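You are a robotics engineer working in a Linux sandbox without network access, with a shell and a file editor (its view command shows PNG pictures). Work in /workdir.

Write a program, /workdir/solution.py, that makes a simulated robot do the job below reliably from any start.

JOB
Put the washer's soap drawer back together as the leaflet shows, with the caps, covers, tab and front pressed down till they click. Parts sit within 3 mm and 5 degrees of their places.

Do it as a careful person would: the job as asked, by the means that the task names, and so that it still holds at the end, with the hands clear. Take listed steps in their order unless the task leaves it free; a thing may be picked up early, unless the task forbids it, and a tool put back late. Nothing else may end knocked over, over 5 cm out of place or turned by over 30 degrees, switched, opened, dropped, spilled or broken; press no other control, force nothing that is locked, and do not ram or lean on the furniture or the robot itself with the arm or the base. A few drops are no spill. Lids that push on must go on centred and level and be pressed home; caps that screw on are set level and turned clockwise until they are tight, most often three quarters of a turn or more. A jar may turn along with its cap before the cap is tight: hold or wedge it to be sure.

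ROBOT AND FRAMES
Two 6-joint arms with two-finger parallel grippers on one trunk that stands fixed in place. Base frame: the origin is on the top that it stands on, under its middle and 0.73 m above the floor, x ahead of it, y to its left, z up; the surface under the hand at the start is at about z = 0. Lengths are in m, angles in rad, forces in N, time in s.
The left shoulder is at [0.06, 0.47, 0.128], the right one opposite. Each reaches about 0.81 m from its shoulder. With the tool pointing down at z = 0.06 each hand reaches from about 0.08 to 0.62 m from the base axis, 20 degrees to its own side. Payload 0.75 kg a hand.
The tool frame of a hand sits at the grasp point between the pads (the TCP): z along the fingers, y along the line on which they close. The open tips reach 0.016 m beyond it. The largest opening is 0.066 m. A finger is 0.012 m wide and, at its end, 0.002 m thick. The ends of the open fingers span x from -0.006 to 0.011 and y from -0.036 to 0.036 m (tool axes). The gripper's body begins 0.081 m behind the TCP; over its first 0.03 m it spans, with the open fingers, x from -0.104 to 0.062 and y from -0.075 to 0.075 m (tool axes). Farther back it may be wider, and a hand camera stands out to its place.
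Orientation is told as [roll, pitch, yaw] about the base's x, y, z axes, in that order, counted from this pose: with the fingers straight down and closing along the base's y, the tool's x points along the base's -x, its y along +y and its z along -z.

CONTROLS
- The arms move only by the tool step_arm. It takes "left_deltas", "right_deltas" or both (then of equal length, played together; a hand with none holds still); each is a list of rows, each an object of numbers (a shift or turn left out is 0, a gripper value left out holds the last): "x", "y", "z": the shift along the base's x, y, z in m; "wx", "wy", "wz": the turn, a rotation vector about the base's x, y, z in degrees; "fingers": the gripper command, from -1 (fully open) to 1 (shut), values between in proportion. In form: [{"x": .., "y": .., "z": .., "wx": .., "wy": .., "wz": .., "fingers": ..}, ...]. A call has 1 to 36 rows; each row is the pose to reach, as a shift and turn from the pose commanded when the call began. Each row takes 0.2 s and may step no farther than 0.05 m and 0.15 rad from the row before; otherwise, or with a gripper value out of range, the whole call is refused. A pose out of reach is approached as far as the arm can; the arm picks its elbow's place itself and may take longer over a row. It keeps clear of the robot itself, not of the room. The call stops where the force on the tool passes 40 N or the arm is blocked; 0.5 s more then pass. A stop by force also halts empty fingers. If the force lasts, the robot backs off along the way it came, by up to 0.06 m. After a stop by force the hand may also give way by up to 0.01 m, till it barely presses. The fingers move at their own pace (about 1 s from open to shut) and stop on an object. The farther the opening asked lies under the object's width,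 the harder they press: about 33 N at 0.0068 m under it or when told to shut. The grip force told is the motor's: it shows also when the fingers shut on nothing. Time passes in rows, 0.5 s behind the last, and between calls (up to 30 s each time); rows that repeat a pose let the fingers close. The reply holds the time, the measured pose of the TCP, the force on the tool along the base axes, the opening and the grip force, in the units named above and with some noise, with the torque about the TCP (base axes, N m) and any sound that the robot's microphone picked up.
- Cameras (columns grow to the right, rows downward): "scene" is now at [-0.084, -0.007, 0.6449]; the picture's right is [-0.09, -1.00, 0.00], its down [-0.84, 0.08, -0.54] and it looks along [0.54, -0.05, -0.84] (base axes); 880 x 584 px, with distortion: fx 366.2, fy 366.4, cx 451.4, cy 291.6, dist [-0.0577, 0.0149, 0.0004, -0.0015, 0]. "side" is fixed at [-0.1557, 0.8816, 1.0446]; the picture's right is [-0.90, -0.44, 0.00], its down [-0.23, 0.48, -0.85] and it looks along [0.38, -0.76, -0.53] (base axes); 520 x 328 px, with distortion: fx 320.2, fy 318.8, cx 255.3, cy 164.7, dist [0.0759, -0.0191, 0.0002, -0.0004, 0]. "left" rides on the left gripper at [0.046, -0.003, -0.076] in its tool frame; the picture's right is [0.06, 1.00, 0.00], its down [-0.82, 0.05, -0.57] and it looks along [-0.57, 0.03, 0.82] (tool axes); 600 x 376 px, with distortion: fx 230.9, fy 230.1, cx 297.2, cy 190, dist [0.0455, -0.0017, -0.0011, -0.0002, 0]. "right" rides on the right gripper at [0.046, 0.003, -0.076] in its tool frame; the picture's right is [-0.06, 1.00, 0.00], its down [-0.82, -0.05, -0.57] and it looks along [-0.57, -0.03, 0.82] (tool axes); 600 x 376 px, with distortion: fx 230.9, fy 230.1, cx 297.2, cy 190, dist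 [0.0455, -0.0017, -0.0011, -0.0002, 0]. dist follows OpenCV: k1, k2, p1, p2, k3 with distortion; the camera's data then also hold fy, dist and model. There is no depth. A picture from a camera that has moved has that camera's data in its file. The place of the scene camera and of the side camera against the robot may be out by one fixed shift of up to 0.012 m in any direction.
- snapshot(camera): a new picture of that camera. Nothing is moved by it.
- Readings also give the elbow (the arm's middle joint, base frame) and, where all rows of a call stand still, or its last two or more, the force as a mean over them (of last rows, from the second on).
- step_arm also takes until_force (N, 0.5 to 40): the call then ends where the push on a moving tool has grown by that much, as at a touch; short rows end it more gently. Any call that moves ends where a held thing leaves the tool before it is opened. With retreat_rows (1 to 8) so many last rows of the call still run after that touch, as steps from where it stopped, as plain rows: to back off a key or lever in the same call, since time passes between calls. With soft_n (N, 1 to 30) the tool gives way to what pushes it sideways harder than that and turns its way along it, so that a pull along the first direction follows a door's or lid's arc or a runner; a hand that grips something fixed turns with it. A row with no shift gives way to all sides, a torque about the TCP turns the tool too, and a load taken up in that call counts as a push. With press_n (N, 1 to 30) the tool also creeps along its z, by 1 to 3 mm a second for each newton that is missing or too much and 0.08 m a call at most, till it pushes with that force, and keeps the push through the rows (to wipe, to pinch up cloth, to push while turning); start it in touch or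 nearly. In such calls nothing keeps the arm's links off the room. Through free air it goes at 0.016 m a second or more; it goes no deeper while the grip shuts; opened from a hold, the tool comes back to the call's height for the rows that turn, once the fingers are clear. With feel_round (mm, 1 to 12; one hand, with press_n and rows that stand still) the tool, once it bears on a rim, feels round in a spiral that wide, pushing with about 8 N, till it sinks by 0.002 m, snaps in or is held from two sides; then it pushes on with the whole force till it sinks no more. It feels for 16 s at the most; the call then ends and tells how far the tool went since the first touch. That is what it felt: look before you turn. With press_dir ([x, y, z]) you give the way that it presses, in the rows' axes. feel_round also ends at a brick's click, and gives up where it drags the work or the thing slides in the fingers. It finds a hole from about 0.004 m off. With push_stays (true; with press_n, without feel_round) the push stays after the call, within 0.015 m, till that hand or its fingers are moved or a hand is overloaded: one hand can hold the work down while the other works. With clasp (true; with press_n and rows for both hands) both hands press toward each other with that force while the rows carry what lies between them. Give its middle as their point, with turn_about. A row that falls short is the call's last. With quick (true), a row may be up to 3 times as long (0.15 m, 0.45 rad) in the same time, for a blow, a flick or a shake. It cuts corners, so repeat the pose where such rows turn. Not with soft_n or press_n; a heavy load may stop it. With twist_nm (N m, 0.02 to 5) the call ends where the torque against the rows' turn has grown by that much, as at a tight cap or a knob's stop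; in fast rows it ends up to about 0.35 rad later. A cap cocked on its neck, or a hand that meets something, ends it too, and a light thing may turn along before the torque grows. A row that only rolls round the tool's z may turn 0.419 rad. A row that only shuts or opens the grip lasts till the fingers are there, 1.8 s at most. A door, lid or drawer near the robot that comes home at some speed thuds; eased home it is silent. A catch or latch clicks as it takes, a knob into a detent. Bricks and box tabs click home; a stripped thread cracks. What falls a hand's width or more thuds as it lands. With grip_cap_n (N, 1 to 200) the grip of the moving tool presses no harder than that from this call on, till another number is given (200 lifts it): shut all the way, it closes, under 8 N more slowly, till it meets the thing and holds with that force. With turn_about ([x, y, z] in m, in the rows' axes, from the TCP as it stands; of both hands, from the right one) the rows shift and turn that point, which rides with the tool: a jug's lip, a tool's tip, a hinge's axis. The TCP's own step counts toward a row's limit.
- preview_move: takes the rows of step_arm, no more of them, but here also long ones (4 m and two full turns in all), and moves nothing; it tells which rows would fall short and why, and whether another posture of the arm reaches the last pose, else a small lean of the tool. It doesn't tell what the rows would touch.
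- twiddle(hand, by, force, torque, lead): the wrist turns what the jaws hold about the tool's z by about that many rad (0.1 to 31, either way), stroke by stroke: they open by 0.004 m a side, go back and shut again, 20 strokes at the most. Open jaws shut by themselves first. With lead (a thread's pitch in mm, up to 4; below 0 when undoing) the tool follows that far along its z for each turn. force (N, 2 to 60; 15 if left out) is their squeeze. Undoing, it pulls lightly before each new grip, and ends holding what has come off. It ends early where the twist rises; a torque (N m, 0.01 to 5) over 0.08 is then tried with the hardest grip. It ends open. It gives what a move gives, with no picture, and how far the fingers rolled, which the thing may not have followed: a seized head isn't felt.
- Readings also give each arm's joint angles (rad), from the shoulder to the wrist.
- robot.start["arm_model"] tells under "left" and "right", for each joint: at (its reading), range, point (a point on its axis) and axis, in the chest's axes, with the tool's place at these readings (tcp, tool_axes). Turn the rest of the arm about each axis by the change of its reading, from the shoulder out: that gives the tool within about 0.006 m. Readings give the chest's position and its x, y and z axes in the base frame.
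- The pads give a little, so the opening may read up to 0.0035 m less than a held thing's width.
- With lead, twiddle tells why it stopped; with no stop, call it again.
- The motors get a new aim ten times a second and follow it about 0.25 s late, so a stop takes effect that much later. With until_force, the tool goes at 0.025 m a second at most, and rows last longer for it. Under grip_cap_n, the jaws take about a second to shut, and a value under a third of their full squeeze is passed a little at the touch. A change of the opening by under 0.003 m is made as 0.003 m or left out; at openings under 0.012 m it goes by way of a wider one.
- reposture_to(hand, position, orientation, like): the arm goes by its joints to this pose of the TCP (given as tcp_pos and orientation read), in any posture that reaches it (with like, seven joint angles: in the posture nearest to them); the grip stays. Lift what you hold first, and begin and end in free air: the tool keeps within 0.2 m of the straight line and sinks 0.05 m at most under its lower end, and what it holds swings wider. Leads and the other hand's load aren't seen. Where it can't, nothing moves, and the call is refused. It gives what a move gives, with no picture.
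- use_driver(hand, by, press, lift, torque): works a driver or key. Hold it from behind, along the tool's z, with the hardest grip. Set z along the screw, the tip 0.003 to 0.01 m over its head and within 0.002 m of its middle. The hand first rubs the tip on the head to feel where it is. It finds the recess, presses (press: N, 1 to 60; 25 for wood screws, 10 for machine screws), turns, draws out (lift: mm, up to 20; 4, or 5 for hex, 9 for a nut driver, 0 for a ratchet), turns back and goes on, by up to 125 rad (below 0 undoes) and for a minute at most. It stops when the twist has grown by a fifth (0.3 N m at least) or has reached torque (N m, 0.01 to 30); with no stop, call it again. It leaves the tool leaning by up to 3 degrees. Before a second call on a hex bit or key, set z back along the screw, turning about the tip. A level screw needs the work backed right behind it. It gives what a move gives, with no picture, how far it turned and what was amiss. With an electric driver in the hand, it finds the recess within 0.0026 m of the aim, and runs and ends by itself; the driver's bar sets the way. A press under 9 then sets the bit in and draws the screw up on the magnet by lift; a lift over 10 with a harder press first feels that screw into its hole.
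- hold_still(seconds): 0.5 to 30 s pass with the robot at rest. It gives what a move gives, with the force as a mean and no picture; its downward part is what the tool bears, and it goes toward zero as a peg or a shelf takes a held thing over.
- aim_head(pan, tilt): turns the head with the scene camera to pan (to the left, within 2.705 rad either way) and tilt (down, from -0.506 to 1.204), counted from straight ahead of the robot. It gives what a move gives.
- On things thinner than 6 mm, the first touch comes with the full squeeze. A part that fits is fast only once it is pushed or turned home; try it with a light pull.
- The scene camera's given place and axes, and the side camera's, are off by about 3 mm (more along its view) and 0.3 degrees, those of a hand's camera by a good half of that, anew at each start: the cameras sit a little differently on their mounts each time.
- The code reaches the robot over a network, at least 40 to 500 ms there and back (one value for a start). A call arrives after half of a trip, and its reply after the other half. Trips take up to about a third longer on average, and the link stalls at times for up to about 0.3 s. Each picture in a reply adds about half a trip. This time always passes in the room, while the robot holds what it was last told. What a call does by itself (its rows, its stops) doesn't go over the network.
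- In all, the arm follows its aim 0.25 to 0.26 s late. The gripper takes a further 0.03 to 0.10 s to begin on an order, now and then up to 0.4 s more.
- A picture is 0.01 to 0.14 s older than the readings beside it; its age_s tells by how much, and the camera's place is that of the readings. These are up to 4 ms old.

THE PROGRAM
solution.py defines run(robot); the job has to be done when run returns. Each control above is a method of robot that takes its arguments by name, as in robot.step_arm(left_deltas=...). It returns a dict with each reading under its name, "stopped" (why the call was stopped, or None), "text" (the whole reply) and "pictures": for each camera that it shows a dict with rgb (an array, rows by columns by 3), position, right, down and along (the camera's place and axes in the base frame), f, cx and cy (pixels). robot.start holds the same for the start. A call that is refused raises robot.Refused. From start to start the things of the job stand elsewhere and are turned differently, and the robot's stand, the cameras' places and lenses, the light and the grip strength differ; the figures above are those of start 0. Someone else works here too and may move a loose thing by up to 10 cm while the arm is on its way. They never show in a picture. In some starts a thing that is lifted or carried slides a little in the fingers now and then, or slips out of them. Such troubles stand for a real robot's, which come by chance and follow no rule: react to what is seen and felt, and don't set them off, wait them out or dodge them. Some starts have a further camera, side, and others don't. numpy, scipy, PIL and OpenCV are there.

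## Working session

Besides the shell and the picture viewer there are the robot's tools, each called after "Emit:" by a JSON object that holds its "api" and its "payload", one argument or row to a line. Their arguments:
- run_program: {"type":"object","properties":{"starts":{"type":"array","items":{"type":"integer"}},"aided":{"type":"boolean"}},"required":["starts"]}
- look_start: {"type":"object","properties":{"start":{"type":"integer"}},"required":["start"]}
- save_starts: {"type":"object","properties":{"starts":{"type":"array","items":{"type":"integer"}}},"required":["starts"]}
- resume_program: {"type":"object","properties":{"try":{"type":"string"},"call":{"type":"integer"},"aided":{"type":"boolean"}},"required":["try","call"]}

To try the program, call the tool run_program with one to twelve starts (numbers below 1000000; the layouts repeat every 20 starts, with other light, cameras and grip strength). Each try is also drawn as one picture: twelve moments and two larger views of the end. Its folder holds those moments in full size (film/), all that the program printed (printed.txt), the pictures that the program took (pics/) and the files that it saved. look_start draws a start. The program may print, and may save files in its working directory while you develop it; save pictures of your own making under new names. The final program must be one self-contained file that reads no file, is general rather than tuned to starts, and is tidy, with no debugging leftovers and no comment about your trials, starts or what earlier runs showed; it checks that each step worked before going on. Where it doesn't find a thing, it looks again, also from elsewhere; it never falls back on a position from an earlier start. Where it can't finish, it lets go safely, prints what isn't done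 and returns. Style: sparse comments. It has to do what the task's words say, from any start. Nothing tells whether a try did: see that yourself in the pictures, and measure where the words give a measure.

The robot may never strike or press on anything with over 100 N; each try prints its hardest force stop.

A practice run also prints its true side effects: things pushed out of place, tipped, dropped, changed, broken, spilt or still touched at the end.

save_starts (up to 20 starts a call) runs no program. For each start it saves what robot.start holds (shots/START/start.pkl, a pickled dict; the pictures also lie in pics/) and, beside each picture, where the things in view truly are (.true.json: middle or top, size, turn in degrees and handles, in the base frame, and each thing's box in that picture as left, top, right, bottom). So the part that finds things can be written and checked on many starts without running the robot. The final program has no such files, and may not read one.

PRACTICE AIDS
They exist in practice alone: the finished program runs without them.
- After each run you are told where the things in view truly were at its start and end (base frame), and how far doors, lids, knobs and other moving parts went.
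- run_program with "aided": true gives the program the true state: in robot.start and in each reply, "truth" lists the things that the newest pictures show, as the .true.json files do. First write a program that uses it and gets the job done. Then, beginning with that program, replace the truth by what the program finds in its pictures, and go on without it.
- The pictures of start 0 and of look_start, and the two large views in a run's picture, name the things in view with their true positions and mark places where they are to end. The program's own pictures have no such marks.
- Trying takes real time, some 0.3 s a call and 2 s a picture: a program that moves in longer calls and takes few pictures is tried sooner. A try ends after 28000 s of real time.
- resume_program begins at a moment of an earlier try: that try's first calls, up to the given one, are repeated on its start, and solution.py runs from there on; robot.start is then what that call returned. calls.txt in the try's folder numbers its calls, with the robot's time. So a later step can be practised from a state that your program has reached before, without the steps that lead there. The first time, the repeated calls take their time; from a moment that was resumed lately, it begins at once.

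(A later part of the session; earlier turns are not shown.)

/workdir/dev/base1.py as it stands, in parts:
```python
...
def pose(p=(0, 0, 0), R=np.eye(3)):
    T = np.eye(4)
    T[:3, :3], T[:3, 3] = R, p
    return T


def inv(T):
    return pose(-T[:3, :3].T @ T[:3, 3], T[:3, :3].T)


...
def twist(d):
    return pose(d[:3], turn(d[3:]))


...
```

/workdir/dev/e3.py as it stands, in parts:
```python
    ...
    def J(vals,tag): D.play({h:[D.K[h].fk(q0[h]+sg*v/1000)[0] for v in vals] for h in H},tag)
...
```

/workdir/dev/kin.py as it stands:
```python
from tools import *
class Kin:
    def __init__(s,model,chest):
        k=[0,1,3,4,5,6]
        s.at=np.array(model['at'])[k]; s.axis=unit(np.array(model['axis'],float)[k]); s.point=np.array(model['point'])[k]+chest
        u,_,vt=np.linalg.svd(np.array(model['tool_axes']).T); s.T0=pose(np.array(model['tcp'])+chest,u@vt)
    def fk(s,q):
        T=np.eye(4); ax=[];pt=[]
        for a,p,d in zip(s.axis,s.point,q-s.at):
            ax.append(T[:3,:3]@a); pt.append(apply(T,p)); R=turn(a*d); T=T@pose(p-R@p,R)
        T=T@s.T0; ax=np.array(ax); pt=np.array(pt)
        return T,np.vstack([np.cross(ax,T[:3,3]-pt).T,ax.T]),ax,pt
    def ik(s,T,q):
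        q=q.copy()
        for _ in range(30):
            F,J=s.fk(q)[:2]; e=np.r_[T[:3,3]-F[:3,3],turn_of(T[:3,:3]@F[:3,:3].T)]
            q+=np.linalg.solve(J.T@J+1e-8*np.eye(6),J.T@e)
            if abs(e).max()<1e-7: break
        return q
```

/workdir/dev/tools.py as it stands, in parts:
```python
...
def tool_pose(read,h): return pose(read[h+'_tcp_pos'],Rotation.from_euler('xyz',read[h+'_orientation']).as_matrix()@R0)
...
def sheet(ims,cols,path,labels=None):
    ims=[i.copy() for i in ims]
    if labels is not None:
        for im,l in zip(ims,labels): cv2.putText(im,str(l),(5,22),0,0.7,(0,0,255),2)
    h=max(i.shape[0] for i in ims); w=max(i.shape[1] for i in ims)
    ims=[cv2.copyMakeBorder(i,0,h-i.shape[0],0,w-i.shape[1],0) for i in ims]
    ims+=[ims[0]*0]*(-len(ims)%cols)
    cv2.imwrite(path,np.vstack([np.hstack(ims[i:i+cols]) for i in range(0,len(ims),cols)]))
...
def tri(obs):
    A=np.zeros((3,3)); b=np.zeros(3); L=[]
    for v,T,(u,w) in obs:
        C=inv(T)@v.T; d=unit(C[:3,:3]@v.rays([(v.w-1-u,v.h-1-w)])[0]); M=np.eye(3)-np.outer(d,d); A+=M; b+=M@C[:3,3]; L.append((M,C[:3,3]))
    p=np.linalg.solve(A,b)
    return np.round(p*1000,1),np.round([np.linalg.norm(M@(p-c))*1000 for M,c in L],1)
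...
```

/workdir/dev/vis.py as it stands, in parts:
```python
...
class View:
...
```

View /workdir/v/a.png

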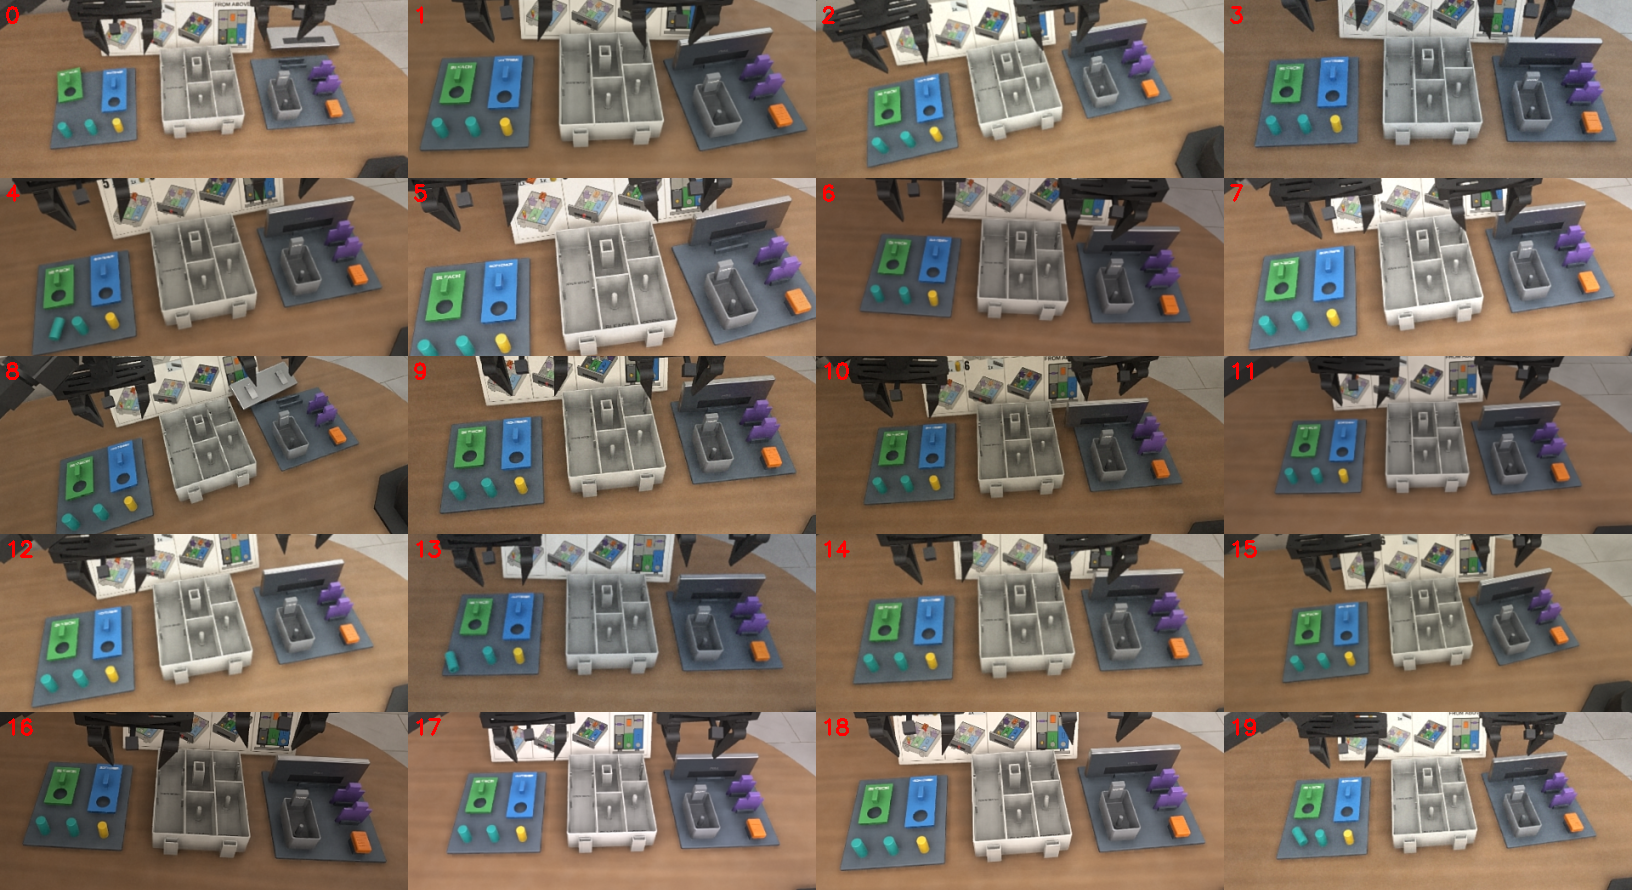

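```bash
cd /workdir/dev; cat > t8.py <<'E'
from kin import *
for run,s in(('006_start3',3),('006_start7',7)):
    L=pickle.load(open(f'/workdir/runs/{run}/log.pkl','rb')); st=pickle.load(open(f'/workdir/shots/{s}/start.pkl','rb'))
    for h in('left','right'):
        K=Kin(st['arm_model'][h],np.array([0,0,0.128])); A=[];B=[]
        for tag,t,d in L:
            qc,q,C,T,f,tq=d[h]; J=K.fk(q)[1]; A.append(qc-q); B.append(J.T@np.r_[f,tq])
        A=np.array(A);B=np.array(B)
        print(run,h,len(A),[ (np.polyfit(A[:,j],B[:,j],1).round(2).tolist(),np.corrcoef(A[:,j],B[:,j])[0,1].round(2)) for j in range(6)])
L=pickle.load(open('/workdir/runs/004_start3/log.pkl','rb'))[0]
ims=[cv2.resize((255*(cv2.rotate(L[i]['pic']['rgb'][...,::-1],cv2.ROTATE_180)/255.)**0.5).astype(np.uint8),None,fx=1.5,fy=1.5) for i in(48,45,46,47)]
sheet(ims,2,'/workdir/v/a.png',[L[i]['read']['right_gripper_width'] for i in(48,45,46,47)])
E
python3 t8.py; grep -h -i -m6 "block\|command" ../runs/003_start3/printed.txt | cut -c1-600
```

```text
006_start3 left 98 [([-22.55, 0.04], np.float64(-0.4)), ([13.28, 0.0], np.float64(0.5)), ([-90.76, -1.19], np.float64(-0.91)), ([-4.68, -0.01], np.float64(-0.2)), ([76.71, -0.18], np.float64(0.57)), ([-5.03, 0.02], np.float64(-0.67))]
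006_start3 right 98 [([-28.25, 0.03], np.float64(-0.46)), ([9.11, 0.07], np.float64(0.36)), ([-97.58, -1.57], np.float64(-0.84)), ([-4.91, -0.01], np.float64(-0.22)), ([69.69, -0.43], np.float64(0.43)), ([-6.26, 0.02], np.float64(-0.79))]
006_start7 left 98 [([-20.62, 0.02], np.float64(-0.41)), ([13.0, 0.0], np.float64(0.46)), ([-92.91, -0.93], np.float64(-0.88)), ([-6.3, -0.02], np.float64(-0.24)), ([84.9, 0.03], np.float64(0.58)), ([-5.15, 0.02], np.float64(-0.61))]
006_start7 right 98 [([-33.99, 0.07], np.float64(-0.56)), ([13.41, 0.13], np.float64(0.48)), ([-98.13, -1.33], np.float64(-0.86)), ([-11.02, -0.01], np.float64(-0.46)), ([77.84, -0.51], np.float64(0.47)), ([-5.38, 0.02], np.float64(-0.65))]
right [ 0.42 -0.14  0.09] -> [0.3357, -0.0835, 0.0843] [-0.031, 0.042, -0.677] [-0.3, 4.2, -0.1] 0.0659 0.0 stopped in row 4 (right hand): the arm was blocked (hand on something outside); the commanded pose is now the measured one ['stops so far: 1', 'stopped in row 4 (right hand): the arm was blocked (hand on something outside); the commanded pose is now the measured one']
```

View /workdir/v/a.png

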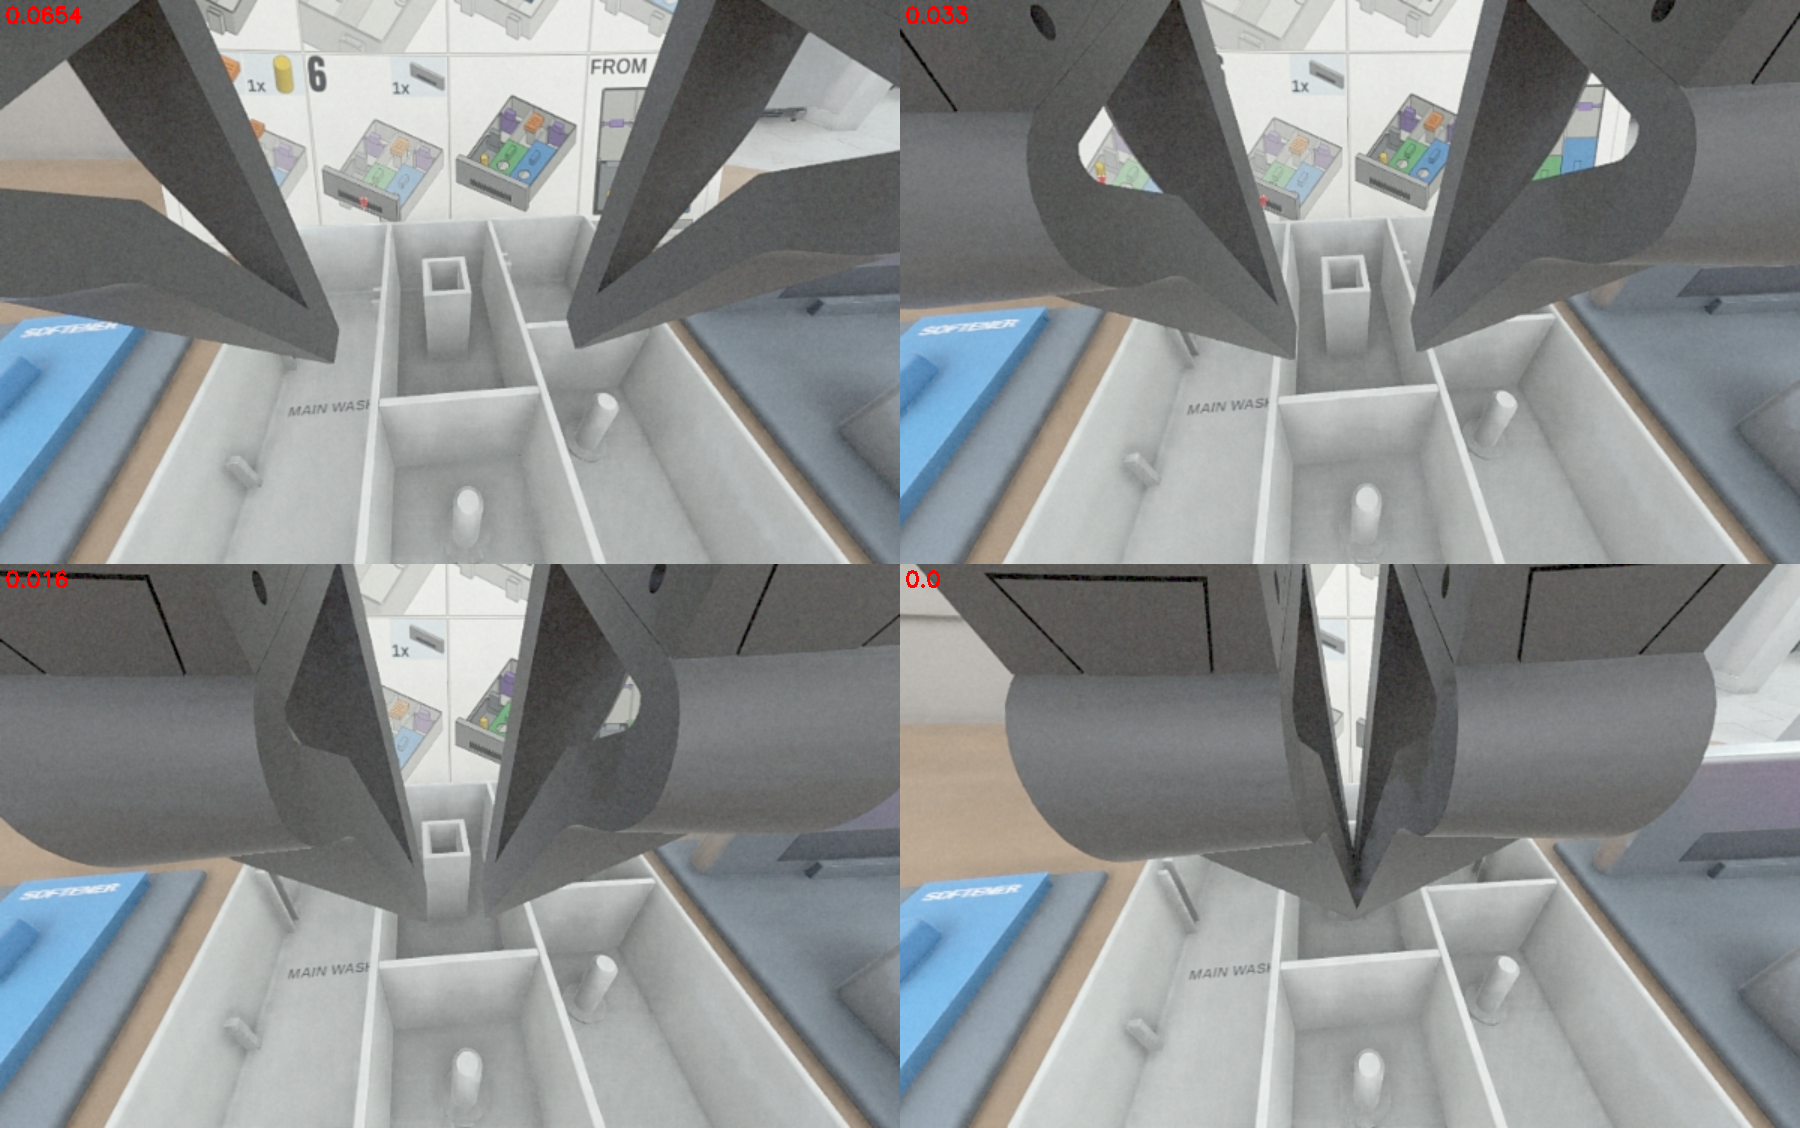

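```bash
cd /workdir/dev; cat > t9.py <<'E'
from tools import *
L=pickle.load(open('/workdir/runs/004_start3/log.pkl','rb'))[0]
I=(48,45,46,47); V=[View(L[i]['pic']) for i in I]; W=[L[i]['read']['right_gripper_width'] for i in I]
mount=twist([.001,.0003,.0022,0,0,0])
for v,i in zip(V,I): v.T=inv(tool_pose(L[i]['read'],'right'))@v.T@mount
print(V[0].T)
pts=dict(A=(1,[(333,362),(394,359),None,(456,354)]),B=(1,[(338,328),(396,325),None,None]),C=(1,[(135,283),(298,276),(350,272),(425,268)]),D=(1,[None,(155,297),(228,292),(297,288)]),
 F=(1,[(140,200),(282,196),(348,193),(425,188)]),G=(1,[(308,305),(378,303),None,(451,296)]),cyl=(1,[None,(128,150),(254,145),(380,140)]),
 A2=(-1,[(575,347),(517,351),(486,353),(456,354)]),B2=(-1,[(567,318),(512,320),None,None]),C2=(-1,[(800,250),(650,258),(575,262),(505,265)]),F2=(-1,[(760,172),(635,180),None,None]),D2=(-1,[None,(765,264),(690,268),(620,274)]),cyl2=(-1,[None,(796,130),(680,130),(558,135)]))
for k,(s,uv) in pts.items():
    print(k,tri([(v,pose((0,s*w/2,0)),(p[0]/1.5,p[1]/1.5)) for v,w,p in zip(V,W,uv) if p]))
E
python3 t9.py
```

```text
[[-0.0599 -0.8167 -0.574   0.0447]
 [ 0.9982 -0.0485 -0.0352  0.0039]
 [ 0.0009 -0.575   0.8181 -0.0754]
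 [ 0.      0.      0.      1.    ]]
A (array([ 8.1,  0.9, 13.2]), array([0.2, 0.4, 0.2]))
B (array([-3. ,  1.4, 15.2]), array([0.1, 0.1]))
C (array([ 19.4,   5.9, -41.4]), array([0.2, 1. , 1.1, 0.2]))
D (array([ 20.6,  21.2, -40.2]), array([0.2, 0.2, 0.1]))
F (array([ 11.3,   5.9, -46.8]), array([0.5, 0.3, 0.8, 0.7]))
G (array([ 2.3,  1.9, -6.8]), array([0.3, 0.7, 0.4]))
cyl (array([ 23.5,   7.6, -61.5]), array([0.2, 0.3, 0.1]))
A2 (array([ 7.6,  0.7, 14.1]), array([0.3, 0.1, 0.2, 0. ]))
B2 (array([-1.5,  0.8, 13.3]), array([0.1, 0.1]))
C2 (array([ 21.5,  -3.3, -44.3]), array([0.2, 0.2, 0.1, 0.2]))
F2 (array([  9.2,  -5.4, -45.3]), array([0.1, 0.1]))
D2 (array([ 22. , -17.1, -42.4]), array([0.2, 0.1, 0.3]))
cyl2 (array([ 23.1,  -4.9, -61. ]), array([0.3, 0.4, 0.1]))
```

```bash
cd /workdir; df -h . | tail -1; ls runs/004_start3 runs/004_start3/pics | head -24; head -5 runs/004_start3/calls.txt | cut -c1-300; du -sh runs/*
python3 - <<'E'
import pickle
log,calls=pickle.load(open('/workdir/runs/004_start3/log.pkl','rb'))
print(calls[3][3]['text']); print(calls[3][3].keys())
import json; print([t for t in log[0]['truth'] if 'leaf' in t['name']])
E
cd dev; python3 - <<'E'
from tools import *
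st=pickle.load(open('/workdir/shots/3/start.pkl','rb'))
a=cv2.resize(st['pictures']['scene']['rgb'][10:240,350:640,::-1],None,fx=3,fy=3,interpolation=cv2.INTER_CUBIC)
b=cv2.resize(st['pictures']['side']['rgb'][...,::-1],None,fx=2,fy=2,interpolation=cv2.INTER_CUBIC)
sheet([a,b],2,'/workdir/v/a.png')
E
```

```text
/dev/vda        252G  1.7G   80G   3% /
runs/004_start3:
calls.txt
film
film.png
log.pkl
pics
printed.txt
solution.py

runs/004_start3/pics:
000_left.json
000_left.png
000_right.json
000_right.png
000_scene.json
000_scene.png
000_side.json
000_side.png
004_right.json
004_right.png
006_right.json
006_right.png
009_right.json
009_right.png
1 2.5 s step_arm
2 5.8 s step_arm
3 6.0 s snapshot
4 9.7 s step_arm
5 10.0 s snapshot
18M	runs/002_start2
62M	runs/003_start3
76M	runs/004_start3
6.5M	runs/005_start12
6.2M	runs/005_start3
6.4M	runs/005_start7
6.3M	runs/006_start3
6.5M	runs/006_start7
t: 12.5
left_tcp_pos: [0.2493, 0.3299, 0.2261]
left_orientation: [-0.011, 0.0, 0.003]
left_contact_force: [1.8, -1.6, 0.2]
left_mean force: [0.94, -1.2, 0.59]
left_ft_torque: [0.02, -0.04, 0.05]
left_gripper_width: 0.0659
left_gripper_force: 0.0
left_joint angles: [0.63, -0.412, 0.0, 1.986, 0.009, 1.562, 0.634]
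left_elbow: [0.007, 0.5088, 0.4268]
right_tcp_pos: [0.3321, -0.0468, 0.1269]
right_orientation: [-0.024, 0.116, 0.611]
right_contact_force: [-3.1, -4.1, -0.9]
right_mean force: [-2.85, -3.87, -0.74]
right_ft_torque: [0.01, -0.06, -0.05]
right_gripper_width: 0.0659
right_gripper_force: 0.0
right_joint angles: [0.991, 0.639, 0.0, 0.958, 0.021, 1.662, 0.38]
right_elbow: [0.184, -0.28, 0.333]
right joints allow a turn about the tool's z of: [2.618, -3.316]
chest position: [0.0001, 0.0001, 0.1281]
chest axes: [[1.0, 0.0, 0.0], [0.0, 1.0, 0.0], [0.0, 0.0, 1.0]]
head pan, tilt: [-0.01, 0.995]
dict_keys(['stopped', 'text', 't', 'left_tcp_pos', 'left_orientation', 'left_contact_force', 'left_mean force', 'left_ft_torque', 'left_gripper_width', 'left_gripper_force', 'left_joint angles', 'left_elbow', 'right_tcp_pos', 'right_orientation', 'right_contact_force', 'right_mean force', 'right_ft_torque', 'right_gripper_width', 'right_gripper_force', 'right_joint angles', 'right_elbow', "right joints allow a turn about the tool's z of", 'chest position', 'chest axes', 'head pan, tilt', 'truth', 'pictures'])
[{'name': 'soap drawer leaflet', 'centre': [0.629, -0.081, 0.133], 'size': [0.42, 0.193, 0.265], 'yaw': -93.0, 'tilt': 0, 'foot_top_z': [0.0, 0.265]}]
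```

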